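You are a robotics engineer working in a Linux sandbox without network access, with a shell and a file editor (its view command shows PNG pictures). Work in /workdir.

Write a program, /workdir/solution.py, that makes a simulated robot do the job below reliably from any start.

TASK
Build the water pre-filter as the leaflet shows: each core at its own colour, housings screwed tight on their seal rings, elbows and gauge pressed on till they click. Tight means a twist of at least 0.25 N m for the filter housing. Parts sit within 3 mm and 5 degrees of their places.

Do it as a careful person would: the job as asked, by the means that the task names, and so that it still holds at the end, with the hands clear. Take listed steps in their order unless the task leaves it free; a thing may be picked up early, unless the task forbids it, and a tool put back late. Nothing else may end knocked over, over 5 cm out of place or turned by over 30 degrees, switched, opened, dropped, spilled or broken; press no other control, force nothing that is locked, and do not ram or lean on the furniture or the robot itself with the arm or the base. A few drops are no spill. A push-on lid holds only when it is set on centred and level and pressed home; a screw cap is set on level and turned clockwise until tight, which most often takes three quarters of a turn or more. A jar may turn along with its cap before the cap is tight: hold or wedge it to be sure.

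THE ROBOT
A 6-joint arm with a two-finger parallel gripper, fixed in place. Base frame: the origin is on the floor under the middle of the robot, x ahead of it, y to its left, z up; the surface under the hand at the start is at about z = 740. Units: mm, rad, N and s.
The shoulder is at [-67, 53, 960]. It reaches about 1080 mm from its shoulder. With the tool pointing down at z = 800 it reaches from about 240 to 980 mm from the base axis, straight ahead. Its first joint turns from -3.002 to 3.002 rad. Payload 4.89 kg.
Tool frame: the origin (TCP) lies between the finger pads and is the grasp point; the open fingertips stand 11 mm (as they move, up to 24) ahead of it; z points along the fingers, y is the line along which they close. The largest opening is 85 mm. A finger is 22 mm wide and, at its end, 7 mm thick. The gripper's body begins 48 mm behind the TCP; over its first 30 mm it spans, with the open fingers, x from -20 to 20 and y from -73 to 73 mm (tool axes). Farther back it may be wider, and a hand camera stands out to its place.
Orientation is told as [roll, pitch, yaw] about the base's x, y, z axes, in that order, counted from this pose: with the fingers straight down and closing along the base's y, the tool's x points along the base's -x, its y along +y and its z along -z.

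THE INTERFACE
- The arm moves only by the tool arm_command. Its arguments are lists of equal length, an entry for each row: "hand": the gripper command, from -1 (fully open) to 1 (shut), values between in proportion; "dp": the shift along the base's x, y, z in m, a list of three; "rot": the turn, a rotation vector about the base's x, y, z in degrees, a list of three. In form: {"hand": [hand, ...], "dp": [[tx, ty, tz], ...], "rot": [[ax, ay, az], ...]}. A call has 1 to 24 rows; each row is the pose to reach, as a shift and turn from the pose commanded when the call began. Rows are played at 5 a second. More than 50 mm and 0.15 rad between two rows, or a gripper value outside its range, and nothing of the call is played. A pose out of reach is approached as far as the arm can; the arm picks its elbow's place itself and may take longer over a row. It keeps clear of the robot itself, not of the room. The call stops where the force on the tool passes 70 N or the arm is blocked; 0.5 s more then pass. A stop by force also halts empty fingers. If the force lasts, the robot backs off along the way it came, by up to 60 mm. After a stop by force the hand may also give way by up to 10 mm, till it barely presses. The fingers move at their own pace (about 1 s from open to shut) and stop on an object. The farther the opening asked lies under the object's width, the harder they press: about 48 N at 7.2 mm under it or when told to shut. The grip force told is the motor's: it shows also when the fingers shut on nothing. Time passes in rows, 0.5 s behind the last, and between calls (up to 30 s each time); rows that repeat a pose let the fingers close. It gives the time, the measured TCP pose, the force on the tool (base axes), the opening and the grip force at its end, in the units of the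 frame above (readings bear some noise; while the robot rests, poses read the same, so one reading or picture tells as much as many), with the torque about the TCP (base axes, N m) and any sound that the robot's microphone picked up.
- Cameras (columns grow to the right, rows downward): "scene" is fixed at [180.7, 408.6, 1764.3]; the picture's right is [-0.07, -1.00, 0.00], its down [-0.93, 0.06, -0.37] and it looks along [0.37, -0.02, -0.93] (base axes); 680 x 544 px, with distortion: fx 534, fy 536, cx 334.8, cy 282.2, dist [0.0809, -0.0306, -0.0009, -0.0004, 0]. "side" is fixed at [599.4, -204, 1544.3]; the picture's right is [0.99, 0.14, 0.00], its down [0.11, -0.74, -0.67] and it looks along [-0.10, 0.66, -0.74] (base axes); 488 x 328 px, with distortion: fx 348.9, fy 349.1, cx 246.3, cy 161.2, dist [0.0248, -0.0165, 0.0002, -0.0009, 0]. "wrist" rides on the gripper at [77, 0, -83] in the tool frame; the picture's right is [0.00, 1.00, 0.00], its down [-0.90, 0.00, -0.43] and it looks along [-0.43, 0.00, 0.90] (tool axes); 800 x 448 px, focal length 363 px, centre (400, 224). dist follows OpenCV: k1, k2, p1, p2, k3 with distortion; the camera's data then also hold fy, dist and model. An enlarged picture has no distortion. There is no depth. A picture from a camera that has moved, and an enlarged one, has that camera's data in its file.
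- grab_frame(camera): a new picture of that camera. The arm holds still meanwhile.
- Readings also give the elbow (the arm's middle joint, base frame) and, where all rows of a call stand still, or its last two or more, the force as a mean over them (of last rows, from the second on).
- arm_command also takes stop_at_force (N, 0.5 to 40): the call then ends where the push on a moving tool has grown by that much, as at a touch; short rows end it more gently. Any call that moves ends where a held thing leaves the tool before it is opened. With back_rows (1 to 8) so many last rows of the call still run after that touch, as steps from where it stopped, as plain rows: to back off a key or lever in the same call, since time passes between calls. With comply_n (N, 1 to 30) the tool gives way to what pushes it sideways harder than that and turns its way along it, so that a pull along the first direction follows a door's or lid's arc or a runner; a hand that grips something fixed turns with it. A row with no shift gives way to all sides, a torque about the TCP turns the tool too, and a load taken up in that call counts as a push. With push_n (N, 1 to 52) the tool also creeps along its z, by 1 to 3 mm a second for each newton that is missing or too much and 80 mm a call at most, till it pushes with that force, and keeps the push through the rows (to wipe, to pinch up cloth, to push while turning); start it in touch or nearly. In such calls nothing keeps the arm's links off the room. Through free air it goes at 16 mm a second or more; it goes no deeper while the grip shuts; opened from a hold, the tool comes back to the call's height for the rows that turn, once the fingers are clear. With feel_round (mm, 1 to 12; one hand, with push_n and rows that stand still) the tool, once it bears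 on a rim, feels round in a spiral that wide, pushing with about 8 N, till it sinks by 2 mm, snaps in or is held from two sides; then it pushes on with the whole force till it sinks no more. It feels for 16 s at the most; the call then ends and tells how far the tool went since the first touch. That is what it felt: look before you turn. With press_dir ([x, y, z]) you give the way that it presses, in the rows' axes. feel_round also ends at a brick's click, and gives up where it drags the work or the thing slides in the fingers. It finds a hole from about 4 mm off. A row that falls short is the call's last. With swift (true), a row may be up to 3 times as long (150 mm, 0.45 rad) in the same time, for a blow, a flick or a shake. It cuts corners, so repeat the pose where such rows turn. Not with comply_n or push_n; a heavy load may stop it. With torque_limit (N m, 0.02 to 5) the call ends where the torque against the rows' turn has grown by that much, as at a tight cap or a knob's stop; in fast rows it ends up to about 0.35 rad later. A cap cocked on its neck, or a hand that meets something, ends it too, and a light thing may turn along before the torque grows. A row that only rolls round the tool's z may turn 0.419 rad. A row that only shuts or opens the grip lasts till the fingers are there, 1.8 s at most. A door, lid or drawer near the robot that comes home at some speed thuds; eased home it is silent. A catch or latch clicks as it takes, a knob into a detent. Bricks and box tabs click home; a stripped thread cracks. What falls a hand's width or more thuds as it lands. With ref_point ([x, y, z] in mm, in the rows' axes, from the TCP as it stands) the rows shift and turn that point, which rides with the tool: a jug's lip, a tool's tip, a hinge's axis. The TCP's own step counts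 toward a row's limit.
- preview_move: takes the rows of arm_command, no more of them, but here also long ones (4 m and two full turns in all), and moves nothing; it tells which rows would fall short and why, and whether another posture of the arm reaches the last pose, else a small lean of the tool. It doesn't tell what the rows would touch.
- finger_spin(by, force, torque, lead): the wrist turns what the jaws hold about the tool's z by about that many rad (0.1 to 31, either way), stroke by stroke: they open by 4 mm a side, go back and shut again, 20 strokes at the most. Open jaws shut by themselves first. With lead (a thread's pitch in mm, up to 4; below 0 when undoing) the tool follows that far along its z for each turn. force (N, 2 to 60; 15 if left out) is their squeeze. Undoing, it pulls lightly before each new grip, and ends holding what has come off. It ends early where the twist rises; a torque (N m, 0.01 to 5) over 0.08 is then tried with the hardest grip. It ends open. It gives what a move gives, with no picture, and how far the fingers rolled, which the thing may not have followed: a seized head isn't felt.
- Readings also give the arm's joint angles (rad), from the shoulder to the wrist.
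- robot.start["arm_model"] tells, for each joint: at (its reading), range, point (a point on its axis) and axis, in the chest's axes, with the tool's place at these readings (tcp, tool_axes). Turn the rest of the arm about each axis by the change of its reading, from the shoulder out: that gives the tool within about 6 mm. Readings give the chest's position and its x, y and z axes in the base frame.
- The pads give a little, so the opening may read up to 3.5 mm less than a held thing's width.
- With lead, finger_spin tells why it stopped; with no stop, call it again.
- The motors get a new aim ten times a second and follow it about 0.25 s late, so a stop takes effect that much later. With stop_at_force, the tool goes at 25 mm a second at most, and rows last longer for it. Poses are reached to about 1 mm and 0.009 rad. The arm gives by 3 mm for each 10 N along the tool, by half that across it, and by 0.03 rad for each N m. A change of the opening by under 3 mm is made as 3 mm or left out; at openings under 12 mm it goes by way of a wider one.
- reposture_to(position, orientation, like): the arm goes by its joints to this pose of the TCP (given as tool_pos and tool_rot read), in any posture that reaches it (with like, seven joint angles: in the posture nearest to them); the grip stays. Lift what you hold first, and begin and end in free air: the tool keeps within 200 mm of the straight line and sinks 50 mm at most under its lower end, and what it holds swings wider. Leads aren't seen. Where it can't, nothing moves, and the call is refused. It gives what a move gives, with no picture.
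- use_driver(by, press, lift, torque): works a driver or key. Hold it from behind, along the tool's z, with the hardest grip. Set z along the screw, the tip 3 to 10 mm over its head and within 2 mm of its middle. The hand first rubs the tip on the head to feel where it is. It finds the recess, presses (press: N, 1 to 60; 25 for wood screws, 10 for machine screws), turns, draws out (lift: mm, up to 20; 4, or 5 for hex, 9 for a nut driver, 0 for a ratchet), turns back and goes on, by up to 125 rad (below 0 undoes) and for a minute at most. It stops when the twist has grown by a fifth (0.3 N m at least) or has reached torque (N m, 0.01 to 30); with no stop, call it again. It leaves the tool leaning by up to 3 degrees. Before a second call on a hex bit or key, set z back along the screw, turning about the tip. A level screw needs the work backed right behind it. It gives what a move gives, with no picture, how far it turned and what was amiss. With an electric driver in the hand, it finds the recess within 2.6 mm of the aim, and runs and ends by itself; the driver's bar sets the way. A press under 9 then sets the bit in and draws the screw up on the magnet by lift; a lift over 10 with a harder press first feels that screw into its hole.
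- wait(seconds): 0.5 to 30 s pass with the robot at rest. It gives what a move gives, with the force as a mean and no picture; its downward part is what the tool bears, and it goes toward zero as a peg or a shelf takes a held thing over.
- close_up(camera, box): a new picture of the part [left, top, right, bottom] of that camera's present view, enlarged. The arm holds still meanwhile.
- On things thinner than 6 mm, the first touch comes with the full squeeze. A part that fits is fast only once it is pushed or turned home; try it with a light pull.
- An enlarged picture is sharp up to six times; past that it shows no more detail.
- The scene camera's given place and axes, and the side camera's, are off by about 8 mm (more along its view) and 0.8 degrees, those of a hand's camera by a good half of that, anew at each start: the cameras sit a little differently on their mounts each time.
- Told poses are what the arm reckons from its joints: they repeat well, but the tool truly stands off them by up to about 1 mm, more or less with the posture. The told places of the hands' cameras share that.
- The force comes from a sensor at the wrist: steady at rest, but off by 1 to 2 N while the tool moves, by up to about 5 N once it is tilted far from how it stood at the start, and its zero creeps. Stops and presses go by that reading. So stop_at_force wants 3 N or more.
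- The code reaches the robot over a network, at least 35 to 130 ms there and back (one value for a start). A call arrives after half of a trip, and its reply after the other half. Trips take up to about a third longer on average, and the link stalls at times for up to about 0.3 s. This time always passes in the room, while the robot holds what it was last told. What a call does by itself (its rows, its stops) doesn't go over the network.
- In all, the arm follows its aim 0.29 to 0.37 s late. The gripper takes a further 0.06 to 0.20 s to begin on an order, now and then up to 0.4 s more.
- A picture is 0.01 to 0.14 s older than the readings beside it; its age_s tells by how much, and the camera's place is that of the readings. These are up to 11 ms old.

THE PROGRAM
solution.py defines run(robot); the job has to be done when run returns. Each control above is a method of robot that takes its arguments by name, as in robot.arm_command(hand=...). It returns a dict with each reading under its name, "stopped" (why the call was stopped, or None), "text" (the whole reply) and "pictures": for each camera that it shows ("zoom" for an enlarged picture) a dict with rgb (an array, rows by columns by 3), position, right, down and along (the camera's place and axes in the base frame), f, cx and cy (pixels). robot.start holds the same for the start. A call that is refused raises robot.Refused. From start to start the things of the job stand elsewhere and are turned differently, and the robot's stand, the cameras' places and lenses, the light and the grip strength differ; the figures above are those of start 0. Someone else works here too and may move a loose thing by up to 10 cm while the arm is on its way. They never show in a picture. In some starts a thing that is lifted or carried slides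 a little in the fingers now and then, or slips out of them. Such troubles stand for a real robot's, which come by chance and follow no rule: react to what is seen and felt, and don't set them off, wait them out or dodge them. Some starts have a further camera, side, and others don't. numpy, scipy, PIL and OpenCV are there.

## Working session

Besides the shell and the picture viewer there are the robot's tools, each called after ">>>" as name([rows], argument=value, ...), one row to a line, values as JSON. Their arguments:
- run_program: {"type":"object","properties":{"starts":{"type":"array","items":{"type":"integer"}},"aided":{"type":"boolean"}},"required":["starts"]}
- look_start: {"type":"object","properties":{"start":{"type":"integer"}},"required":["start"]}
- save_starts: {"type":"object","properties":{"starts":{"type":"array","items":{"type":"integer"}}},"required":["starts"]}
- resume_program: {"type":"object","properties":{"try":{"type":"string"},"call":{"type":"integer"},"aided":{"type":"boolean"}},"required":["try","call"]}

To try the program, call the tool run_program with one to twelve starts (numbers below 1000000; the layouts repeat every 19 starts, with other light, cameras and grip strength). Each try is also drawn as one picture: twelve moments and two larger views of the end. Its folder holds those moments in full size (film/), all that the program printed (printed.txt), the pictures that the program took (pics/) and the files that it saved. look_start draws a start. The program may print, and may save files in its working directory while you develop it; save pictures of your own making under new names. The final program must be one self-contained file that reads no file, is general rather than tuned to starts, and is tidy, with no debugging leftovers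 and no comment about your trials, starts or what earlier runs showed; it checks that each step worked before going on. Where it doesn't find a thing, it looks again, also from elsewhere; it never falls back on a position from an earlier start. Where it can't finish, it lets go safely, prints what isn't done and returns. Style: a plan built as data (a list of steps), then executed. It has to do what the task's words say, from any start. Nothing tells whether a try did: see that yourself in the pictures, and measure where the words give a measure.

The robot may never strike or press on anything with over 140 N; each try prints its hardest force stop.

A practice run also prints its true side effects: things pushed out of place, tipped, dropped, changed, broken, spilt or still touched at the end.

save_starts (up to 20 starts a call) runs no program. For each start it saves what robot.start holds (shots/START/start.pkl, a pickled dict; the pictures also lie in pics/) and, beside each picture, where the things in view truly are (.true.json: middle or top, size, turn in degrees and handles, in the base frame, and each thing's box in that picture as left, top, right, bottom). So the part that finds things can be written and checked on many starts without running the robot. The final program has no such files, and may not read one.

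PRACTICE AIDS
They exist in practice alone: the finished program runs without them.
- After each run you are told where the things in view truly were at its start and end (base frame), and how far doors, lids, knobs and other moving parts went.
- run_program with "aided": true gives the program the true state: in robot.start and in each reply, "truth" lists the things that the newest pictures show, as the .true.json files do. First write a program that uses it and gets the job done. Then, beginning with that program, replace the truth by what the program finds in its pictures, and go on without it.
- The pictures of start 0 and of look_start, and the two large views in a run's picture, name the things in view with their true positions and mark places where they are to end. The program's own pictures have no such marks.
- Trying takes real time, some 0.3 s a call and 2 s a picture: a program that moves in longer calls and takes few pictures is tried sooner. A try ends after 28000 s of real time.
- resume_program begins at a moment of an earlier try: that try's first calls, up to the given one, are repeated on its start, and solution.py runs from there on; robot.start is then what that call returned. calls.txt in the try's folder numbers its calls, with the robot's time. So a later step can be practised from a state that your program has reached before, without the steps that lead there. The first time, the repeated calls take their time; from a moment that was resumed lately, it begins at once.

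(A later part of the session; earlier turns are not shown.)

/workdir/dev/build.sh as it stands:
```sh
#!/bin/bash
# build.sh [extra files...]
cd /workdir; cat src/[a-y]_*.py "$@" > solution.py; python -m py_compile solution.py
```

```bash
cd /workdir; cat src/d_arm.py src/e_cell.py
```

```text
# ---------------------------------------------------------------------------- arm

# A hand pose is unturned when the fingers point down and close along y; the camera then sits at -x.
CAMERA = np.array([-77.0, 0.0, 83.0])
FULL_OPENING = 85.0
WRIST_RANGE = 171.0
ARM_SPAN, WRIST_LINK, HAND_LENGTH = 815.0, 100.0, 242.0
CREEP = 0.4
GIVE = 0.4


def hand_pose(pos, yaw, pitch=0.0):
    return Pose(np.array(pos, float), Rotation.from_euler("yz", [pitch, yaw], degrees=True))


def tip_length(opening):
    """How far the fingertips stand ahead of the grasp point."""
    return float(np.interp(opening, [7, 28, 40, 56, 70, 85], [24.1, 23.4, 22.2, 19.7, 16.3, 11.0]))


def finger_solids(opening):
    """Convex solids around the pads and their links, in the hand's frame."""
    half, tip = opening / 2, -tip_length(opening)
    parts = [box((-11, 11), (half, half + 7.5), (tip, tip + 38)),
             box((-8, 8), (half + 7, half + 13.5), (tip + 6, tip + 45)),
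             np.vstack([box((-14, 14), (half + 2, half + 18), [tip + 38]), box((-20, 20), (8, half + 36), [50])])]
    return [points * [1, side, 1] for points in parts for side in (-1, 1)]


class Arm:
    """Moves the hand and keeps the latest readings."""

    def __init__(self, robot):
        self.robot = robot
        model = robot.start["arm_model"]
        self.pivot = np.array(model["point"][0]) + robot.start["chest position"]
        self.offset = np.dot(np.subtract(model["tcp"], model["point"][0]), model["axis"][1])
        self.read(robot.start)
        self.aim = self.pose
        self.width = min(self.opening, FULL_OPENING)
        self.clicked = False

    def call(self, control, **arguments):
        """Uses one of the robot's controls, and listens for a click meanwhile."""
        try:
            reply = getattr(self.robot, control)(**arguments)
        except self.robot.Refused as refusal:
            raise Trouble(f"{control} was refused: {refusal}") from refusal
        self.clicked |= any(sound in str(reply.get("heard")) for sound in ("snap", "click"))
        return reply

    def read(self, reply):
        self.reply = reply
        self.pose = Pose(np.array(reply["tool_pos"], float), Rotation.from_euler("xyz", reply["tool_rot"]))
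        self.force = np.array(reply.get("mean force") or reply["ft_force"], float)
        self.twist = reply["ft_torque"][2]
        self.opening = reply["opening"]
        self.squeeze = reply["grasp_force"]
        return reply

    def bearing(self, pos):
        """The hand's yaw at a place when the wrist is in the middle of its range."""
        x, y, _ = pos - self.pivot
        return math.degrees(math.atan2(y, x) - math.asin(self.offset / max(math.hypot(x, y), 200)))

    def wrist(self, pose):
        return wrap(pose.yaw - self.bearing(pose.pos))

    def reaches(self, pose):
        wrist = pose((0, 0, HAND_LENGTH))
        link = np.cross(heading(self.bearing(wrist) + 90), pose.axis)
        return np.linalg.norm(wrist - WRIST_LINK * link / np.linalg.norm(link) - self.pivot) < ARM_SPAN

    def within_reach(self, pose):
        """The pose, with the hand leaning back towards the robot as far as is needed to reach it."""
        back = Rotation.from_rotvec(-heading(self.bearing(pose.pos) + 90), degrees=True)
        while not self.reaches(pose) and pose.tilt < 35:
            pose = Pose(pose.pos, back * pose.rot)
        return pose

    def play(self, poses, **options):
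        """Plays poses as rows and keeps track of the commanded pose. True if the call was stopped."""
        start = self.aim
        reply = self.read(self.call(
            "arm_command", hand=[1 - 2 * self.width / FULL_OPENING] * len(poses),
            dp=[((pose.pos - start.pos) / 1000).tolist() for pose in poses],
            rot=[(pose.rot * start.rot.inv()).as_rotvec(degrees=True).tolist() for pose in poses], **options))
        self.aim = poses[-1]
        stopped = bool(reply["stopped"]) or "out of reach" in reply["text"]
        if reply["stopped"] and "row's line" in reply["text"]:
            way = poses[-1].pos - poses[0].pos if len(poses) > 1 else poses[0].pos - start.pos
            short = np.dot(self.aim.pos - self.pose.pos, way) / max(np.dot(way, way), 1e-6)
            self.aim = Pose(self.aim.pos - short * way, self.aim.rot)
        elif stopped:
            self.aim = self.pose
        return stopped

    def path(self, goal, step, turn=7.0):
        """Poses on an eased straight line to the goal, along which the wrist stays in its range."""
        start = self.aim
        bearings = [self.bearing(pose.pos) for pose in (start, goal)]
        ends = np.array([[*pose.pos, self.wrist(pose), *about_z(-bearing).apply(pose.lean.as_rotvec(degrees=True))]
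                         for pose, bearing in zip((start, goal), bearings)])
        way = ends[1] - ends[0]
        swing = abs(way[3] + wrap(bearings[1] - bearings[0])) + np.linalg.norm(way[4:])
        count = math.ceil(max(np.linalg.norm(way[:3]) / step, swing / turn, 1))
        paces = np.array([1 / 3, 2 / 3] + [1] * (count - 1) + [2 / 3, 1 / 3] if count > 1 and step > 10 else [1] * count)
        poses = []
        for row in ends[0] + np.outer(np.cumsum(paces) / paces.sum(), way):
            lean = Rotation.from_rotvec(row[4:], degrees=True)
            poses.append(Pose(row[:3], about_z(self.bearing(row[:3])) * lean * about_z(row[3])))
        return poses

    def glide(self, goal, step, **options):
        """Goes straight towards a pose. True if it was stopped on the way."""
        poses = self.path(self.within_reach(goal), step)
        poses += poses[-1:] * 2 * (step > 5)
        return any(self.play(poses[i:i + 24], **options) for i in range(0, len(poses), 24))

    def arrived(self):
        miss = self.pose.inverse() * self.aim
        return np.linalg.norm(miss.pos) < 2 and miss.rot.magnitude() < 0.03

    def move(self, goal, step=36.0):
        """Goes to a pose through free air."""
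        for _ in range(3):
            if self.glide(goal, step):
                if "left the tool" not in self.reply["text"]:
                    break
            elif self.arrived() or not self.play([self.aim] * 3) and self.arrived():
                return
            self.aim = self.pose
        raise Trouble(f"the arm did not reach {goal.pos.round()}: {self.reply['stopped'] or 'it fell short'}")

    def rise(self, z, step=36.0):
        if self.aim.pos[2] < z - 0.5:
            self.move(self.aim.at(z), step)

    def travel(self, goal, z):
        """Goes to a pose by way of a safe height."""
        self.rise(z)
        self.move(goal.at(max(z, goal.pos[2])))
        if goal.pos[2] < z - 0.5:
            self.move(goal)

    def approach(self, goal):
        """Goes over a pose, then carefully down to it."""
        self.move(goal.at(max(self.aim.pos[2], goal.pos[2])))
        if self.aim.pos[2] > goal.pos[2] + 0.1 and self.glide(goal, 5.0, stop_at_force=5):
            raise Trouble("the hand met something on its way down")

    def lower(self, depth, step=CREEP, force=4.0):
        """Goes down by a depth unless something is felt. True if something was."""
        return depth > 0.05 and self.glide(self.aim.raised(-depth), step, stop_at_force=force)

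    def centre(self, goal, tolerance=0.4):
        """Brings the measured pose over a goal close by, keeping its height."""
        self.glide(goal.at(self.aim.pos[2]), 2.0)
        for _ in range(3):
            miss = at_height(goal.pos - self.pose.pos, 0)
            if np.linalg.norm(miss) < tolerance:
                break
            self.play([Pose(self.aim.pos + 0.7 * miss, self.aim.rot)] * 2)

    def turn(self, angles, **options):
        """Turns the hand clockwise, by one angle in each row. True if it was stopped."""
        return self.play([Pose(self.aim.pos, about_z(-angle) * self.aim.rot) for angle in np.cumsum(angles)], **options)

    def feel_round(self):
        """Feels for a hole under what the hand holds, with a light push."""
        self.play([self.aim] * 12, push_n=10, press_dir=[0, 0, -1], feel_round=3)
        self.relax()

    def press(self, force, travel):
        """Presses down ever harder, giving way sideways, until something clicks; then lets up."""
        floor = self.pose.pos[2] - travel
        for _ in range(20):
            if self.clicked or self.force[2] > force or self.pose.pos[2] < floor:
                break
            way = at_height(self.force * GIVE / 3, -2.5)
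            if self.play([Pose(self.aim.pos + share * way, self.aim.rot) for share in (0.3, 0.7, 1, 1, 1)]):
                break
        self.relax()

    def relax(self):
        """Takes back any downward push."""
        for _ in range(4):
            if self.force[2] > 1.5:
                self.play([self.aim.raised(GIVE * self.force[2] * share) for share in (0.5, 1, 1, 1)])
        self.aim = self.pose

    def ease_off(self, height):
        self.play([self.aim.raised(height)] * 2)

    def grip(self, width):
        self.width = float(np.clip(width, 0, FULL_OPENING))
        self.play([self.aim])

    def grips(self):
        return self.opening > 2.4 and self.squeeze > 3

    def fingers(self):
        return [self.pose(points) for points in finger_solids(self.opening)]



# ---------------------------------------------------------------------------- looking

# How far a fitted pose may stray from what is expected: shifts along and turns about x, y, z.
LEVEL = (12, 12, 0.5, 0.1, 0.1, 5)
STANDING = (5, 5, 2, 0.5, 0.5, 10)
LEANING = (12, 12, 12, 10, 10, 10)


class Eyes:
    """Takes pictures, finds parts in them and keeps track of the manifold."""

    def __init__(self, arm, picture):
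        self.arm = arm
        self.lens = View(picture)
        self.camera = arm.pose.inverse() * self.lens.told
        self.mount = np.zeros(6)
        self.manifold = None
        self.mounted = []   # the solids of the parts that are on the manifold, in its frame

    def look(self, at=None):
        """A picture from the wrist, enlarged around some points if they are given."""
        if at is None:
            picture = self.arm.call("grab_frame", camera="wrist")["pictures"]["wrist"]
        else:
            self.lens.told = self.arm.pose * self.camera
            self.lens.set_mount(self.mount)
            pixels, size = self.lens.project(at), self.lens.size
            half = size / 2 * np.clip((np.ptp(pixels, axis=0) / size).max(), 0.17, 1)
            middle = np.clip((pixels.min(0) + pixels.max(0)) / 2, half, size - half)
            frame = [int(round(edge)) for edge in (*(middle - half), *(middle + half))]
            picture = self.arm.call("close_up", camera="wrist", box=frame)["pictures"]["zoom"]
        view = View(picture, self.mount)
        self.arm.pose = view.told * self.camera.inverse()
        return view.behind(self.arm.fingers())

    def look_at(self, shape, pose, margin):
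        points = pose(shape.points[::7])
        return self.look(np.vstack([points + shift for shift in circle(margin + 3, 0, count=4)]))

    def behind_mounted(self, view, manifold, bosses=BOSS_SOLIDS):
        return view.behind([manifold(points) for points in [*bosses, *self.mounted]])

    def match_manifold(self, view, guess, radius):
        """Updates the place of the manifold if it is seen near a guess."""
        view = self.behind_mounted(view, guess)
        place, support = fit(MANIFOLD, slide(MANIFOLD, guess, view, radius, (0, -2, 2, -4, 4)), [view], LEVEL)
        if support > 0.65:
            self.manifold = upright(at_height(place.pos, TABLE), place.yaw)
        return support > 0.65

    def follow_manifold(self, view):
        """Updates the place of the manifold if it is seen anywhere in a view."""
        return self.match_manifold(view, self.manifold, 5) or self.find_manifold_moved(view, 0)

    def find_manifold_moved(self, view, distance):
        """Updates the place of the manifold if it is seen at least some distance from where it was."""
        rough = find_manifold([view], self.manifold)
        moved = rough is not None and apart(rough.pos, self.manifold.pos) >= distance
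        return moved and self.match_manifold(view, rough, 14)

    def calibrate(self):
        """Finds how the wrist camera truly sits, from views of the manifold with the wrist turned."""
        views, places = [], []
        for wrist, x, z in ((-135, -60, 210), (-45, 60, 150), (45, 60, 210), (135, -60, 150)):
            middle = self.manifold((x, -35, DECK))
            yaw = self.arm.bearing(middle) + wrist
            ahead = -CAMERA[0] - 0.3 * (z + CAMERA[2] - DECK)
            self.arm.travel(hand_pose(at_height(middle + ahead * heading(yaw), TABLE + z), yaw), TABLE + z)
            view = self.look()
            rough = find_manifold([view])
            if rough is None:
                return False
            view = self.behind_mounted(view, rough)
            rough = slide(MANIFOLD, rough, view, 14, (-4, -2, 0, 2, 4), range(-18, 19, 6))
            place, support = fit(MANIFOLD, rough, [view], (12, 12, 12, 1, 1, 5), (5, 2.5, 1.2, 1))
            if support < 0.5:
                return False
            self.manifold = upright(at_height(place.pos, TABLE), place.yaw)
            views.append(view)
            places.append(place.pos)
        origin = self.manifold.pos
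        turns = np.vstack([np.hstack([np.eye(3)[:, :2], -view.axes]) for view in views])
        guess = np.linalg.lstsq(turns, (np.array(places) - origin).ravel(), rcond=None)[0]
        mount = self.mount + np.append(guess[2:], np.zeros(3))
        for view in views:
            view.set_mount(mount)
        start = upright(origin + at_height(guess, 0), self.manifold.yaw)
        place, support = fit(MANIFOLD, start, views, (12, 12, 0.01, 0.01, 0.01, 5), (4, 2, 1, 1), mount)
        if support > 0.8:
            self.mount, self.manifold = mount, place
        return support > 0.8

    def recognise(self, step, guess, radius, yaws=(0.0,)):
        """The pose of a step's part if it stands near a guess, else None."""
        kind = step.kind
        view = self.look_at(kind.shape, guess, radius)
        part, support = locate(kind, guess, view, radius, yaws)
        if support > kind.support and (step.colour is None or core_colour(view, part) == step.colour):
            return part
        return None

    def in_fingers(self, kind, held):
        """The pose of a held part in the hand's frame, or None if it is not seen. It may have slid or swung."""
        view = self.look_at(kind.shape, self.arm.pose * held, 10).relative_to(self.arm.pose)
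        best, support = fit_twins(kind.shape, held, view, (2, 2, 2, kind.sway, kind.sway, 6))
        needed = support + 0.22
        if support < kind.support + 0.2:
            yaws = range(-24, 25, 4) if kind.is_fitting else (0,)
            shifts = [(3, swing) for swing in (0, -8, 8, -16, 16)] + [(drop, 0) for drop in np.arange(8, kind.depth, 5)]
            for drop, swing in shifts:
                swung = slide(kind.shape, hand_pose((0, 0, -drop), 0, swing) * held, view, 12, yaws)
                other, other_support = fit_twins(kind.shape, swung, view, (6, 6, 6, 2 * kind.sway, 4, 6))
                if other_support > max(support, needed):
                    best, support = other, other_support
        return best if support > kind.support - 0.1 else None


def best_of(fits):
    return max(fits, key=lambda found: found[1])


def fit_twins(shape, start, view, slack):
    """A fit of a shape; the turns at which it looks much the same are tried too."""
    first = fit(shape, start, [view], slack)
    return best_of([first] + [fit(shape, first[0] * upright((0, 0, 0), turn), [view], slack) for turn in shape.twins])


def locate(kind, guess, view, radius, yaws):
    """The pose of a part near a guess, and the share of its outline that is seen."""
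    if not kind.may_lean:
        return fit_twins(kind.shape, slide(kind.shape, guess, view, radius, yaws), view, STANDING)
    start = slide(kind.shape, guess, view, radius)
    best = fit(kind.shape, start, [view], LEANING, (5, 2.5, 1.2, 0.7, 0.7))
    for lean in circle(20, 0, count=6):
        if best[1] < 0.9:
            start = slide(kind.shape, upright(guess.pos).moved(np.append(np.zeros(3), lean)), view, radius + 8)
            best = best_of([best, fit(kind.shape, start, [view], LEANING, (5, 2.5, 1.2, 0.7, 0.7))])
    return best


def footing(view, ring, direction):
    """How well one side of a ring suits the fingers: bare ground beyond it, and the slats under it running across."""
    def standing_out(points):
        blue = blueness(view.sample(view.project(ring.pos + about_z(direction).apply(points))))
        return np.maximum(abs(blue - ground) - 0.04, 0).mean()

    ground = np.median(blueness(view.sample(view.project(ring.pos + circle(37, 0)))))
    slats = box((-16, -14, 14, 16), range(-15, 16, 3), [0])
    return standing_out(slats) - 4 * standing_out(box(range(32, 70, 2), range(-16, 17, 4), [0]))


def core_colour(view, core):
    """The colour of a core's side, judged against its white cap."""
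    facing = azimuth(core.inverse()(view.origin))
    side = [17.4 * heading(facing + turn) + UP * z for turn in (-30, -10, 10, 30) for z in (25, 40, 55)]
    ratio = (view.colour(core(side)) + 5) / (view.colour(core(circle(12, 85))) + 5)
    return "orange" if ratio[2] < 0.55 * ratio[0] else "black" if ratio.mean() < 0.45 else "white"
```

```bash
cd /workdir; cat src/f_job.py
```

```text
# ---------------------------------------------------------------------------- parts and steps

@dataclass
class Kind:
    """How one kind of part is found and held."""
    shape: Shape
    signature: tuple    # what makes it stand out in a picture, see spots()
    rest: float         # the height of its foot on its tray
    support: float      # the share of its outline that has to be seen
    opening: float      # of the fingers before the grip
    width: float        # of the part in the fingers
    squeeze: float      # the opening asked for in the grip
    depth: float        # how far the fingertips reach down from its top
    pusher: float = 0.0  # the opening at which the fingertips bear on its top
    asides: tuple = (0,)  # from its axis to the grasp point, along the closing line
    sway: float = 2.0   # how far a picture may correct its tilt in the fingers
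    yaws: tuple = (0,)  # the turns at which to look for it
    may_lean: bool = False

    @property
    def is_fitting(self):
        """Fittings face a certain way, and click home."""
        return len(self.yaws) > 1


RINGS = Kind(RING, (redness, [(26, 14)], [([(12, 14), (38, 14)], 0.6)], 0.03),
             rest=12, support=0.7, opening=15, width=6, squeeze=0, depth=3.4, pusher=49.5,
             asides=(24.8, -24.8), may_lean=True)
CORES = Kind(CORE, (whiteness, [(10, 89), (14, 89)], [([(2, 89)], 0.5), ([(25, 89)], 0.6)], 0.04),
             rest=4, support=0.7, opening=56, width=36, squeeze=0, depth=30, pusher=18)
HOUSINGS = Kind(HOUSING, (tint, [(18, 15), (18, 50), (18, 90)], [([(38, 15), (38, 90)], 0.55), ([(70, 50)], 0.75)], 0.02),
                rest=4, support=0.45, opening=76, width=56, squeeze=50, depth=24, sway=0.1)
ELBOWS = Kind(ELBOW, (whiteness, [(5, 30)], [([(26, 30)], 0.85)], 0.1),
              rest=4, support=0.75, opening=45, width=28, squeeze=0, depth=15, yaws=range(0, 360, 12))
GAUGES = Kind(GAUGE, (whiteness, [(7, 40), (12, 40)], [([(24, 40)], 0.85)], 0.1),
              rest=4, support=0.65, opening=55, width=38, squeeze=0, depth=15, pusher=24, yaws=range(0, 360, 4))


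@dataclass
class Step:
    """One part and its place. Turns are counted from the manifold's own yaw."""
    name: str
    kind: Kind
    place: tuple        # x and y on the manifold
    seat: float         # the height of its foot when it is home
    put_on: object      # the method of Builder that sets it there and lets go
    finish: object      # the method of Builder that makes sure that it is home
    hand_turns: tuple   # the hand's turns at which it has room there, the best first
    colour: str = None


@dataclass
class Progress:
    """How far the present step has got."""
    source: Pose = None     # where the part was taken from
    hand_turn: float = 0.0  # the hand's turn over the manifold
    delivered: bool = False
    turned: float = 0.0     # how far a housing has been screwed,
    sunk: float = 0.0       # and how far it has gone down meanwhile
    grasps: list = field(default_factory=list)  # the hand's poses in the grasps that were tried


# ---------------------------------------------------------------------------- building

CLEAR = TABLE + 160.0
SURVEY_HEIGHT = TABLE + 340.0
LIFT = 40.0
ATTEMPTS = 6
CLICK_FORCE = 56.0
TIGHT = 0.25
PITCH = 3.0
FULL_TURN = 360 * (BOSS_TOP - HOUSING_SEAT) / PITCH
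SCREWING_OPENING = 68.0
# Places to look from, as azimuth and radius relative to the manifold.
OVER_MANIFOLD = (0, -70)
VIEWPOINTS = ((24, 70), (-24, 70), (22, -60), (-22, -60), OVER_MANIFOLD, (36, 20), (-32, -20), (24, 170), (-22, 150))


class Builder:
    """Fetches the parts and puts them on the manifold."""

    def __init__(self, robot):
        self.start_views = [View(picture) for picture in robot.start["pictures"].values()]
        self.arm = Arm(robot)
        self.eyes = Eyes(self.arm, robot.start["pictures"]["wrist"])
        self.viewpoints = list(VIEWPOINTS)
        self.overview = None    # the picture in which the last part was found,
        self.crowd = []     # and the tall things near that part
        self.held = None    # the pose of the held part in the hand's frame
        self.progress = Progress()

    def prepare(self):
        """Finds the manifold, and calibrates the wrist camera on it."""
        self.eyes.manifold = find_manifold(self.start_views)
        for _ in range(ATTEMPTS):
            if self.eyes.manifold is not None and self.eyes.calibrate():
                return
            self.search_manifold(None)
        raise Trouble("the wrist camera could not be calibrated on the manifold")

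    def do(self, step):
        """Carries out one step, and takes it up again where something went wrong."""
        self.progress, self.arm.clicked = Progress(), False
        for attempt in range(ATTEMPTS):
            try:
                if attempt:
                    self.recover(step, afresh=attempt % 2 == 0)
                if not self.progress.delivered:
                    if self.held is None:
                        self.pick(step, self.find(step))
                    self.carry(step)
                    step.put_on(self, step)
                    self.progress.delivered = True
                step.finish(self, step)
                self.clear()
                self.eyes.mounted += step.kind.shape.placed(upright((*step.place, step.seat)))
                return
            except Trouble:
                if attempt == ATTEMPTS - 1:
                    raise

    def recover(self, step, afresh):
        """Gets the hand clear, and finds out where the part is: in the fingers, in its place or elsewhere."""
        self.let_go(keep=self.holds(step.kind) and not afresh)
        self.viewpoints.append(self.viewpoints.pop(0))
        self.viewpoints.sort(key=lambda viewpoint: viewpoint != OVER_MANIFOLD)
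        if self.progress.delivered:
            self.go_over(lambda: self.pushing_hand(step, 0).at(CLEAR + 25))
            self.progress.delivered = self.arm.clicked or self.progress.turned > 0 or self.seen_on(step) is not None

    def let_go(self, keep=False):
        """Clears the hand from the work. A held part, unless it is kept, goes back to where it was."""
        arm = self.arm
        arm.relax()
        if self.held is not None and arm.grips() and not arm.clicked:
            self.clear()
            if keep:
                return
            arm.approach(self.progress.source.raised(25) * self.held.inverse())
            arm.lower(45)
        arm.ease_off(1.0)
        self.release(arm.opening + 10 if arm.grips() else arm.width)
        self.clear()

    def clear(self):
        """Rises until the fingers, and what they hold, are above everything on the table."""
        self.arm.rise(CLEAR + (25 if self.held is None else -self.held.pos[2]))

    def target(self, step, height):
        return self.eyes.manifold((*step.place, height))

    # ------------------------------------------------------------------------ finding

    def survey(self, bearing, radius):
        """A picture from high above the table."""
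        height = SURVEY_HEIGHT - (0 if self.held is None else self.held.pos[2])
        if self.held is None:
            self.arm.width = FULL_OPENING
        self.arm.travel(hand_pose(at_height(min(radius, 860) * heading(bearing), height), bearing), height)
        return self.eyes.look()

    def search_manifold(self, last):
        """Looks for the manifold from high up: first in the direction of the hand, then to either side."""
        ahead = azimuth(self.arm.pose.pos)
        for turn in (0, -25, 25, -50, 50, -75):
            rough = find_manifold([self.survey(ahead + turn, 550)], last)
            if rough is not None:
                self.eyes.manifold = rough
                return
        raise Trouble("the manifold was not found")

    def on_manifold(self, point):
        x, y, _ = self.eyes.manifold.inverse()(point)
        return abs(x) < 165 and abs(y + 11) < 60

    def loose(self, view, kind):
        """The likely places of parts of a kind that are not on the manifold."""
        return [spot for spot in spots(view, kind.signature, 12) if not self.on_manifold(spot)]

    def find(self, step):
        """Looks for the part from one viewpoint after another."""
        kind, middle = step.kind, self.eyes.manifold.pos
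        for viewpoint in list(self.viewpoints):
            view = self.survey(azimuth(middle) + viewpoint[0], apart(middle, (0, 0)) + viewpoint[1])
            self.eyes.find_manifold_moved(view, 12)
            view = self.eyes.behind_mounted(view, self.eyes.manifold, bosses=[])
            found = self.loose(view, kind)
            if kind is RINGS:   # one that has fallen onto the manifold is in the way, so it comes first
                found = sorted(spots(view, kind.signature, 5), key=self.on_manifold, reverse=True)
            for spot in found[:5]:
                guess = upright(at_height(spot, TABLE + kind.rest))
                part = self.eyes.recognise(step, guess, 9 + kind.shape.height / 7, kind.yaws)
                if part is not None:
                    self.viewpoints.sort(key=lambda other: other != viewpoint)
                    self.size_up(kind, part, view)
                    return part
        raise Trouble("the part was not found")

    def size_up(self, kind, part, view):
        """Notes what stands around a part, from a picture that shows all of its surroundings."""
        if not view.inside(view.project(part.pos + circle(80, 0))).all():
            view = self.survey(azimuth(part.pos), apart(part.pos, (0, 0)))
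        tall = spots(view, CORES.signature, 3) + ([] if kind is RINGS else self.loose(view, kind)[:3])
        self.overview, self.crowd = view, [other for other in tall if apart(other, part.pos) > 30]

    # ------------------------------------------------------------------------ picking

    def merit(self, hand, kind, part):
        """How well a grasp keeps the camera and the fingers away from other things, and the wrist unturned."""
        others = self.crowd + [self.eyes.manifold((x, 0, 0)) for x in BOSSES.values()]
        finger = kind.opening / 2 + 7
        probes = [(-80, 0, 90), (60, 0, 90), (0, finger, 50), (0, -finger, 50)]
        spare = min(apart(hand((x, y, 0)), other) - need for x, y, need in probes for other in others)
        merit = min(spare, 0) - 0.1 * abs(self.arm.wrist(hand))
        if kind is RINGS:   # a leaning ring is best taken halfway up
            side = azimuth(hand.pos - part.pos)
            merit += 300 * footing(self.overview, part, side) - 300 * max(abs(part.axis @ heading(side)) - 0.05, 0)
        return merit

    def grasps(self, step, part):
        """Possible grasps of a part, the best first, as the hand's pose and its later turn over the manifold."""
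        kind = step.kind
        z = part.pos[2] + kind.shape.height - kind.depth + tip_length(kind.width)
        if kind.is_fitting:
            for turn in step.hand_turns:
                skew = math.radians(abs(wrap(2 * turn)) / 2)
                aside = (19 * math.cos(skew) + 8.5 * math.sin(skew) - 9) / 2 * np.sign(math.cos(math.radians(turn)))
                yaw = part.yaw + turn
                yield hand_pose(at_height(part.pos + aside * (kind is ELBOWS) * heading(yaw + 90), z), yaw), turn
            return
        for pitch in range(0, -30, -3):
            hands = [hand_pose(at_height(part.pos + aside * heading(yaw + 90), z), yaw, pitch)
                     for yaw in self.arm.bearing(part.pos) + np.arange(-120, 121, 5) for aside in kind.asides]
            for hand in sorted(hands, key=lambda hand: -self.merit(hand, kind, part)):
                for turn in step.hand_turns:
                    yield hand, turn

    def grasp(self, step, part):
        """The first grasp that the arm can lift from, with the wrist in its range here and over the manifold."""
        arm = self.arm
        for tried in (self.progress.grasps, []):
            for hand, turn in self.grasps(step, part):
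                there = hand_pose(self.target(step, 0), self.eyes.manifold.yaw + turn)
                wrist = max(abs(arm.wrist(hand)), abs(arm.wrist(there))) + hand.tilt / 2
                fresh = all(abs(wrap(2 * (hand.yaw - old.yaw))) > 34 or apart(hand.pos, old.pos) > 20 for old in tried)
                if fresh and wrist < WRIST_RANGE - 2 and arm.reaches(hand.raised(LIFT)):
                    return hand, turn
        raise Trouble("the part is out of reach")

    def pick(self, step, part):
        """Closes in on a part, looking at it anew on the way, and lifts it."""
        arm, kind = self.arm, step.kind
        arm.width = kind.opening
        hand, self.progress.hand_turn = self.grasp(step, part)
        place = upright(part.pos, part.yaw)
        grasp = place.inverse() * hand
        arm.travel(hand.at(CLEAR + 25), CLEAR + 25)
        unloaded = arm.force[2]
        for radius, above in ((14, kind.depth + 15 + part.tilt / 2), (6, 0)):
            part = self.eyes.recognise(step, part, radius)
            if part is None:
                raise Trouble("the part is no longer where it was")
            self.progress.grasps.append(hand)
            place = upright(part.pos, part.yaw if kind.is_fitting else place.yaw)
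            part = Pose(part.pos, part.lean * place.rot) if part.tilt > 3 else place
            arm.approach((place * grasp).raised(above))
        self.progress.source = place
        if kind is RINGS:
            part = self.reach_past(part)
        arm.grip(kind.squeeze)
        self.held = gripped = arm.pose.inverse() * part
        self.check_grip(kind)
        arm.rise(arm.aim.pos[2] + LIFT, 8)
        if kind is RINGS and unloaded - arm.force[2] > 2.3:    # a slat of the tray is pinched with it
            arm.glide(arm.aim.raised(2 - LIFT), 4.0)
            self.release(kind.opening)
            raise Trouble("something else comes up with the part")
        self.clear()
        self.check_held(kind)
        if gripped.pos[2] - self.held.pos[2] > max(kind.depth / 2, 8):
            self.let_go()
            raise Trouble("the part has slid too far down in the fingers")

    def reach_past(self, ring):
        """Draws a ring aside till the fingers are clear of its slats, and reaches down past it. Gives its new pose."""
        arm, start = self.arm, self.arm.pose.pos
        arm.glide(Pose(arm.aim.pos + 11 * heading(azimuth(start - ring.pos)), arm.aim.rot), 2.0, stop_at_force=4)
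        if arm.lower(7):
            arm.ease_off(0.7)
        return Pose(ring.pos + at_height(arm.pose.pos - start, 0), ring.rot)

    def holds(self, kind):
        return self.arm.grips() and abs(self.arm.opening - kind.width) < 3.6

    def check_grip(self, kind):
        if not self.holds(kind):
            raise Trouble("the part is not in the fingers")

    def check_held(self, kind):
        """Sees how the part sits in the fingers now."""
        self.check_grip(kind)
        held = self.eyes.in_fingers(kind, self.held)
        if held is None:
            raise Trouble("the part is not seen in the fingers")
        self.held = held

    # ------------------------------------------------------------------------ placing

    def foot(self):
        """The height of the held part's foot above the table."""
        return (self.arm.pose * self.held).pos[2] - TABLE

    def hand_over(self, step, height):
        """The hand's pose that holds the part upright over its place."""
        turn = 0.0 if step.kind.is_fitting else self.progress.hand_turn + self.held.yaw
        return upright(self.target(step, height), self.eyes.manifold.yaw + turn) * self.held.inverse()

    def look_past(self, kind):
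        """A picture in which the held part is known to hide things."""
        view = self.eyes.look()
        return view if self.held is None else view.behind(kind.shape.placed(self.arm.pose * self.held))

    def go_over(self, hand, kind=None):
        """Goes to a pose of the hand that depends on the manifold, and follows the manifold if it has moved."""
        for _ in range(4):
            goal = hand()
            self.arm.move(hand_pose(goal.pos, goal.yaw))
            if self.held is not None:
                self.check_held(kind)
            if not self.eyes.follow_manifold(self.look_past(kind)):
                self.search_manifold(self.eyes.manifold)
            elif apart(goal.pos, hand().pos) < 15:
                return
        raise Trouble("the manifold does not stay in its place")

    def carry(self, step):
        self.go_over(lambda: self.hand_over(step, CLEAR - TABLE), step.kind)

    def present(self, step, height):
        """Brings the part over its place with its foot at a height, and sees that it is there."""
        arm = self.arm
        for _ in range(3):
            arm.approach(self.hand_over(step, height))
            if step.kind is HOUSINGS:   # its clear rim can't be told from the ring right behind it
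                self.check_grip(step.kind)
            else:
                self.check_held(step.kind)
            if not self.eyes.match_manifold(self.look_past(step.kind), self.eyes.manifold, 3):
                raise Trouble("the manifold is no longer where it was")
            goal = self.hand_over(step, height)
            if np.linalg.norm(goal.pos - arm.pose.pos) < 4:
                arm.centre(goal)
                return
        raise Trouble("the part could not be brought over its place")

    def slide_on(self, step):
        """Lowers the held part over its peg until it bears on its seat; it feels round where it catches."""
        for _ in range(4):
            self.arm.lower(self.foot() - step.seat + 4)
            if self.foot() < step.seat + 4.5 or self.arm.clicked:
                return
            self.arm.feel_round()
        raise Trouble("the part does not slide onto its peg")

    def release(self, opening):
        self.arm.grip(opening)
        self.held = None

    def put_ring(self, step):
        arm = self.arm
        self.present(step, BOSS_TOP + 13)
        if arm.lower(np.vstack(arm.fingers())[:, 2].min() - (TABLE + BOSS_TOP + 1.5)):
            arm.ease_off(1.5)
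        self.release(10)

    def put_core(self, step):
        self.present(step, SPIGOT_TOP + 6)
        self.slide_on(step)
        self.release(50)

    def put_housing(self, step):
        self.present(step, BOSS_TOP + 8)
        self.arm.lower(self.foot() - HOUSING_SEAT)
        self.release(SCREWING_OPENING)

    def put_fitting(self, step):
        self.present(step, NIPPLE_TOP + 7)
        self.slide_on(step)
        self.arm.press(CLICK_FORCE, 7)
        self.release(step.kind.opening)

    # ------------------------------------------------------------------------ finishing

    def pushing_hand(self, step, above):
        """The hand's pose with its fingertips over the top of the seated part."""
        height = step.seat + step.kind.shape.height + tip_length(step.kind.pusher) + above
        return hand_pose(self.target(step, height), self.eyes.manifold.yaw + self.progress.hand_turn)

    def seen_on(self, step):
        """How the part sits relative to its place, seen from just above. None if it is not there."""
        eyes, shape = self.eyes, step.kind.shape
        seat = upright((*step.place, step.seat))
        self.arm.rise(self.pushing_hand(step, 35).pos[2], 10)
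        eyes.match_manifold(eyes.look().behind(shape.placed(eyes.manifold * seat)), eyes.manifold, 5)
        place = eyes.manifold * seat
        view = eyes.look_at(shape, place, 12)
        if step.kind is RINGS:
            view = view.behind([eyes.manifold(THREAD + [*step.place, 0])])
        for lift in (0, 6, 12):
            part, support = fit(shape, place.raised(lift), [view], (2, 2, 6, 3, 3, 6), (4, 2.5, 1.2, 0.7))
            if support > step.kind.support - 0.1:
                return place.inverse() * part
        return None

    def is_home(self, step, part):
        if step.kind.is_fitting:
            return self.arm.clicked and (part is None or abs(part.yaw) < 5)
        return part is not None and np.linalg.norm(part.pos) < 3 and part.tilt < 5

    def settle(self, step):
        """Checks that the part is home, and presses it down with the fingertips if it is not."""
        arm = self.arm
        part = self.seen_on(step)
        if part is not None and not self.is_home(step, part):
            if step.kind is RINGS:  # one finger comes down on its high side
                unturned = arm.bearing(arm.pose.pos) - self.eyes.manifold.yaw
                self.progress.hand_turn = unturned + wrap(2 * (azimuth(part.axis) + 90 - unturned)) / 2
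            above = max(part.pos[2], 0) + part.tilt / 2 + 5
            arm.grip(step.kind.pusher)
            arm.approach(self.pushing_hand(step, above))
            arm.lower(above + 2, CREEP / 2)
            arm.press(CLICK_FORCE if step.kind.is_fitting else 15, above)
            part = self.seen_on(step)
        if not self.is_home(step, part):
            raise Trouble("the part does not sit home")

    def regrip(self, step, wrist=WRIST_RANGE - 1):
        """Takes the housing anew, with the wrist wound back."""
        arm = self.arm
        arm.grip(SCREWING_OPENING)
        arm.aim = arm.pose
        top = BOSS_TOP + HOUSING.height - PITCH * min(self.progress.turned, FULL_TURN) / 360
        middle = self.target(step, top - HOUSINGS.depth + tip_length(HOUSINGS.width))
        hand = hand_pose(middle, arm.bearing(middle) + wrist)
        if arm.pose.pos[2] > middle[2] + 15:
            arm.approach(hand)
        arm.move(hand)
        arm.grip(HOUSINGS.squeeze)
        self.check_grip(HOUSINGS)

    def restart_thread(self, step):
        """Centres a housing that has missed its thread, lifts it above the thread's start and sets it on again."""
        self.progress.turned = self.progress.sunk = 0.0
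        self.regrip(step, WRIST_RANGE - 91)
        self.regrip(step)
        self.arm.glide(self.arm.aim.raised(15), 1.0, stop_at_force=4)
        self.arm.lower(15)
        self.regrip(step)

    def stroke(self, angles, **options):
        """Turns the housing by some rows, and keeps count of how far it went. True if it was stopped."""
        arm, before = self.arm, self.arm.pose
        stopped = arm.turn(angles, **options)
        self.progress.turned += arm.wrist(before) - arm.wrist(arm.pose)
        self.progress.sunk += before.pos[2] - arm.pose.pos[2]
        return stopped

    def tighten(self):
        """Turns on by small steps, in which the pads may slip now and then. True once the twist is high enough."""
        twists = [0.0, 0.0]
        while len(twists) < 22 and self.arm.wrist(self.arm.aim) > 2 - WRIST_RANGE:
            self.stroke([0.75, 0.75, 0, 0])
            twists = sorted(twists + [self.arm.twist])
            if twists[-2] > 2.2 * TIGHT or twists[-1] > 3.3 * TIGHT:
                break
        return twists[-2] > 1.6 * TIGHT or twists[-1] > 3.3 * TIGHT

    def screw(self, step):
        """Turns the housing clockwise, stroke by stroke, and more slowly towards the end, until it is tight."""
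        arm, progress = self.arm, self.progress
        self.regrip(step)
        for _ in range(30):
            room, brisk = arm.wrist(arm.aim) + WRIST_RANGE, FULL_TURN - 100 - progress.turned
            if progress.turned > 300 and progress.sunk < 0.5 * PITCH * progress.turned / 360:
                self.restart_thread(step)
            elif room < 12:
                self.regrip(step)
            else:
                pace, room = (20, min(room, brisk)) if brisk > 25 else (5, room)
                count = min(math.ceil(room / pace), 24)
                if self.stroke([min(room / count, pace)] * count, push_n=8, torque_limit=0.3) and self.tighten():
                    break
        else:
            raise Trouble("the housing does not get tight")
        arm.grip(SCREWING_OPENING)
        arm.aim = arm.pose
        if progress.sunk < BOSS_TOP - HOUSING_SEAT - 3:
            raise Trouble("the housing binds before it is down")
```

```bash
cd /workdir; cat src/g_plan.py; cat dev/x_dbg.py; cat dev/x_drop.py; cat dev/sm.sh; cat dev/lib.py; cat dev/t26.py
```

```text
# ---------------------------------------------------------------------------- the plan

LABEL_SIDE = (90, 65, 115)
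PLAN = (
    [Step(f"seal ring at the {colour} label", RINGS, (x, 0), RING_SEAT, Builder.put_ring, Builder.settle, LABEL_SIDE)
     for colour, x in BOSSES.items()]
    + [Step(f"{colour} core", CORES, (x, 0), BOSS_TOP, Builder.put_core, Builder.settle, LABEL_SIDE, colour)
       for colour, x in BOSSES.items()]
    + [Step(f"housing over the {colour} core", HOUSINGS, (x, 0), HOUSING_SEAT, Builder.put_housing, Builder.screw,
            LABEL_SIDE) for colour, x in BOSSES.items()]
    + [Step(name, kind, NIPPLES[port], NIPPLE_SEAT, Builder.put_fitting, Builder.settle, hand_turns)
       for name, kind, port, hand_turns in (("elbow at IN", ELBOWS, "IN", (0, 20, -20)),
                                            ("elbow at OUT", ELBOWS, "OUT", (180, 160, 200)),
                                            ("pressure gauge", GAUGES, "GAUGE", (65, 85, 45)))])


def run(robot):
    builder = Builder(robot)
    to_do = list(PLAN)
    try:
        builder.prepare()
        while to_do:
            builder.do(to_do[0])
            print("Done:", to_do.pop(0).name)
    except Trouble as trouble:
        print(f"Stopped, as {trouble}. Not done: {', '.join(step.name for step in to_do)}.")
    try:
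        builder.let_go()
        builder.arm.rise(SURVEY_HEIGHT)
    except Trouble as trouble:
        print(f"The hand is not clear, as {trouble}.")


# ======== DEV ONLY
import pickle, builtins, traceback, sys, time
_log = open('log.txt', 'w', buffering=1)
def say(*a): builtins.print(*a); print(*a)
def print(*a): builtins.print(*[round(x, 2) if isinstance(x, float) else x for x in a], file=_log)
np.set_printoptions(precision=2, suppress=True, linewidth=170)
_N = [0]; _B = [None]; _calls = [0]
def keep(name, view, extra=None):
    cv2.imwrite(name + '.png', view.rgb[:, :, ::-1].astype(np.uint8))
    d = {k: v for k, v in view.__dict__.items() if k not in ('rgb', 'smooth', 'told', 'cover')}
    d['told'] = (view.told.pos, view.told.rot.as_quat()); d['extra'] = extra; d['cov'] = np.packbits(view.cover)
    pickle.dump(d, open(name + '.vw', 'wb'))
_fit = fit
def fit(shape, pose, views, slack, *a, **k):
    P, s = _fit(shape, pose, views, slack, *a, **k)
    nm = ([n for n, v in globals().items() if v is shape and n.isupper()] + ['X'])[0]; _N[0] += 1
    name = f'f{_N[0]:03d}_{nm}'
    print(f'   {name} {sys._getframe(1).f_code.co_name} sup {s:.2f}', P.pos, 'd', P.pos - pose.pos, f'yaw {P.yaw:.1f} tilt {P.tilt:.1f}')
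    keep(name, views[-1], (pose.pos, pose.rot.as_quat(), P.pos, P.rot.as_quat(), s, slack))
    return P, s
_ch = Builder.check_held
def _check_held(self, kind):
    _ch(self, kind); print('  held', self.held.pos, self.held.rot.as_euler('xyz', degrees=True), 'op', self.arm.opening, self.arm.squeeze)
Builder.check_held = _check_held
_do = Builder.do
def _do2(self, step):
    _B[0] = self; print('==', step.name, 't', self.arm.reply['clock'], 'call', _calls[0]); _do(self, step)
Builder.do = _do2
_T = Trouble.__init__
def _T2(self, *a): _T(self, *a); print('!! TROUBLE', a, 'call', _calls[0])
Trouble.__init__ = _T2
_so = Builder.seen_on
def _so2(self, step):
    p = _so(self, step); print('  on', p and (p.pos, round(p.tilt, 1), round(p.yaw, 1)), 'click', self.arm.clicked); return p
Builder.seen_on = _so2
_rl = Builder.release
def _rl2(self, o):
    if self.held is not None: print('  release foot', self.foot(), 'F', self.arm.force)
    _rl(self, o)
Builder.release = _rl2
_tn = Arm.turn
def _tn2(self, a, **k):
    r = _tn(self, a, **k); p = _B[0].progress; print('screw', p.turned, p.sunk, 'before; now', self.twist, self.force); return r
Arm.turn = _tn2
_sc = Builder.screw
def _sc2(self, step):
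    _sc(self, step); print('  screwed', self.progress.turned, self.progress.sunk)
for _s in PLAN:
    if _s.finish is _sc: _s.finish = _sc2
class Spy:
    def __init__(s, r):
        s.r = r; s.start = r.start; s.Refused = r.Refused; s.last = None
        if 'wrist' not in (r.start.get('pictures') or {}):
            s.start = dict(r.start); s.start['pictures'] = {c: r.grab_frame(camera=c)['pictures'][c] for c in ('wrist', 'scene')}
    def __getattr__(s, n):
        def f(**k):
            o = getattr(s.r, n)(**k); _calls[0] += 1
            if o.get('pictures') and o.get('truth'): s.last = o.get('truth')
            if o.get('stopped') or o.get('heard'):
                print('  #', _calls[0], str(o.get('stopped'))[:70], 'heard', o.get('heard'), o.get('tool_pos'), 'F', o.get('ft_force'), 'op', o.get('opening'))
            return o
        return f
_run = run
def run(robot):
    try: (globals().get('xrun') or _run)(Spy(robot))
    except Exception: say(traceback.format_exc()[-900:])
_rise = Arm.rise
_ul = [0]
def _rise2(self, z, step=36.0):
    _rise(self, z, step)
    f = sys._getframe(1)
    if f.f_code.co_name == 'pick' and step == 8: print('  weight', f.f_locals['unloaded'] - self.force[2])
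Arm.rise = _rise2

def xrun(robot):
    b = Builder(robot); _B[0] = b; b.prepare(); arm = b.arm
    rng = np.random.default_rng(int(abs(b.eyes.manifold.pos[0])))
    for s in [PLAN[i] for i in (3, 4, 5, 9, 10, 11, 6, 7)]:
        try:
            b.progress = Progress(); b.pick(s, b.find(s))
            goal = b.hand_over(s, CLEAR - TABLE); share = rng.uniform(0, .6)
            arm.move(hand_pose(arm.aim.pos + share * (goal.pos - arm.aim.pos), arm.aim.yaw, rng.uniform(-8, 0)))
            b.release(85); robot.wait(seconds=3)
        except Trouble as t: say(s.name, t); b.let_go()
    m = b.eyes.manifold; T = {}
    say('calls', _calls[0])
    for i, vp in enumerate(VIEWPOINTS[:5] + ((15, -220), (-15, -220))):
        v = b.survey(azimuth(m.pos) + vp[0], apart(m.pos, (0, 0)) + vp[1])
        keep(f'ov{i}', v, (m.pos, m.yaw, robot.last))
        for t in robot.last or []: T[(t['name'], tuple(np.round(t['centre'], -1)))] = t
    for t in T.values():
        if 'ring' not in t['name']: print({k: v for k, v in t.items() if k not in ('box', 'boxes')})
#!/bin/bash
# short summary: troubles and slides
cd /workdir; for d in runs/$1*; do echo "## ${d#runs/} done=$(grep -c '^Done' $d/log.txt) $(tail -1 $d/calls.txt | cut -d' ' -f1,2)"; python - $d <<'PY'
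import sys,re
k='';z0=None
for l in open(sys.argv[1]+'/log.txt'):
    if l.startswith('=='): k=' '.join(l.split()[1:-4])[:24]; z0=None
    if l.startswith('  weight'): z0=None
    if re.search('TROUBLE|left the tool|thud|Stopped|crack|Traceback|not clear',l): print('  ',k,':',re.sub(r'\s+',' ',l.replace('; the commanded pose is',''))[:150])
    if l.startswith('  held'):
        p=[float(x) for x in re.findall(r'-?\d+\.?\d*',l)[:5]]
        nom={'seal':-18.5,'whit':-77.5,'oran':-77.5,'blac':-77.5,'hous':-96.5,'elbo':-42,'pres':-44}[k[:4]]
        if z0 is None: z0=nom
        if z0-p[2]>2.8: print('  ',k,': slid %.1f'%(z0-p[2]),p[3:5],'(first look)'*(z0==nom))
        z0=p[2]
PY
done
import glob,pickle,json,sys,time
for _f in sorted(glob.glob('/workdir/src/[a-y]_*.py')):
    exec(compile(open(_f).read(),_f,'exec'))
np.set_printoptions(precision=2, suppress=True, linewidth=170)
def load(n):
    d = pickle.load(open(n + '.pkl', 'rb')); d['rgb'] = cv2.imread(n + '.png')[:, :, ::-1].copy(); return d
def draw(view, items, k=1):
    im=cv2.resize(view.rgb[:,:,::-1].astype(np.uint8),None,fx=k,fy=k,interpolation=cv2.INTER_CUBIC)
    for shape,pose,col in items:
        P,N,C=contour(shape,pose,view)
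        if len(P):
          for u in view.project(pose(P)): cv2.circle(im,tuple(np.round(((u+.5)*k-.5)*16).astype(int)),12,col,-1,cv2.LINE_AA,4)
    return im
def tile(ims,cols,out,sc=1):
    h=max(i.shape[0] for i in ims); w=max(i.shape[1] for i in ims); L=[]
    for i in ims:
        c=np.zeros((h,w,3),np.uint8); c[:i.shape[0],:i.shape[1]]=i; L.append(cv2.resize(c,None,fx=sc,fy=sc,interpolation=cv2.INTER_AREA) if sc!=1 else c)
    while len(L)%cols: L.append(np.zeros_like(L[0]))
    cv2.imwrite(out,np.vstack([np.hstack(L[i:i+cols]) for i in range(0,len(L),cols)]))
def label(im,t):
    cv2.putText(im,t,(4,16),0,.55,(0,0,0),3); cv2.putText(im,t,(4,16),0,.55,(0,255,255),1); return im
def truth(s):
    T={}
    for k in (s%19,s%19+19):
      for c in ('scene','side','wrist'):
        for t in json.load(open(f'/workdir/shots/{k}/pics/000_{c}.true.json'))['things']: T[(t['name'],tuple(t['centre']))]=t
    return list(T.values())
def loadj(n):
    d = json.load(open(n + '.json')); d['rgb'] = cv2.imread(n + '.png')[:, :, ::-1].copy(); return d
def loadv(n):
    v=View.__new__(View); d=pickle.load(open(n+'.vw','rb')); v.__dict__.update(d)
    v.told=Pose(d['told'][0],Rotation.from_quat(d['told'][1]))
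    v.rgb=cv2.imread(n+'.png')[:,:,::-1].astype(np.float32); v.smooth=cv2.GaussianBlur(v.rgb,(0,0),.8)
    if 'hiders' in d: v.cover=np.zeros(v.rgb.shape[:2],np.uint8); v=v.behind(d['hiders'])
    if 'cov' in d: v.cover=np.unpackbits(d['cov'])[:v.rgb.shape[0]*v.rgb.shape[1]].reshape(v.rgb.shape[:2])
    return v
def outline(im,view,solids,col=(0,255,0)):
    for P in solids: cv2.polylines(im,[cv2.convexHull(np.clip(view.project(P),-5000,5000).round().astype(np.int32))],True,col,1)
    return im
exec(open('/workdir/dev/lib.py').read())
from multiprocessing import Pool
FALLS={'core':(CORE,[(90,0)]),'housing':(HOUSING,[(90,0)]),'elbow':(ELBOW,[(90,0),(90,180),(180,0)]),'gauge':(GAUGE,[(80,0),(180,0)])}
def cands(shape,falls,view):
    bare=copy.copy(view); bare.cover=np.zeros_like(view.cover)
    C=view.grid(100).reshape(-1,3)+UP*TABLE
    C=C[view.inside(view.project(C),-30)&(np.linalg.norm((C-view.origin)[:,:2],axis=1)<480)]
    out=[]
    for c in C:
        P,m=best_of(scan(shape.bare,upright(c)*shape.resting(*f),bare,56,range(0,360,15)) for f in falls)
        if view.sees(view.project(P(shape.points))).mean()>.8: out.append((P,m))
    return sorted(out,key=lambda o:-o[1]),len(C)
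def one(a):
    d,i,k=a; v=loadv(f'{d}/ov{i}'); mp,my,T=v.extra; shape,falls=FALLS[k]; M=upright(mp,my)
    T=[t for t in T if k in t['name'] and 'tray' not in t['name'] and t['tilt']>30 and v.sees(v.project(np.array(t['centre'])))]
    if not T: return ''
    t0=time.time(); out,n=cands(shape,falls,v); s=f'{d[-1]} {i} {k} {n} {time.time()-t0:.0f}s:'
    hit=set()
    for P,m in out[:9]:
        c=P(shape.middle); j=[j for j,t in enumerate(T) if apart(c,t['centre'])<15]; hit|=set(j)
        x,y,_=M.inverse()(c)
        s+=f" {m:.2f}{'*' if j else 'm' if abs(x)<165 and abs(y+11)<60 else ''}"
    return s+f'  missed {len(T)-len(hit)}/{len(T)}'
if __name__=='__main__':
  with Pool(2) as p:
    for s in p.map(one,[(d,i,k) for d in sorted(glob.glob('runs/040_*')) for i in (2,3,4) for k in FALLS]):
        if s: print(s)
```

```bash
cd /workdir; cp -r src src_wip40; cp src_039/*.py src/; dev/build.sh; wc -l solution.py; grep -n "DEV\|xrun\|pickle" solution.py; cp solution.py dev/final_039.py
```

```text
1358 solution.py
```

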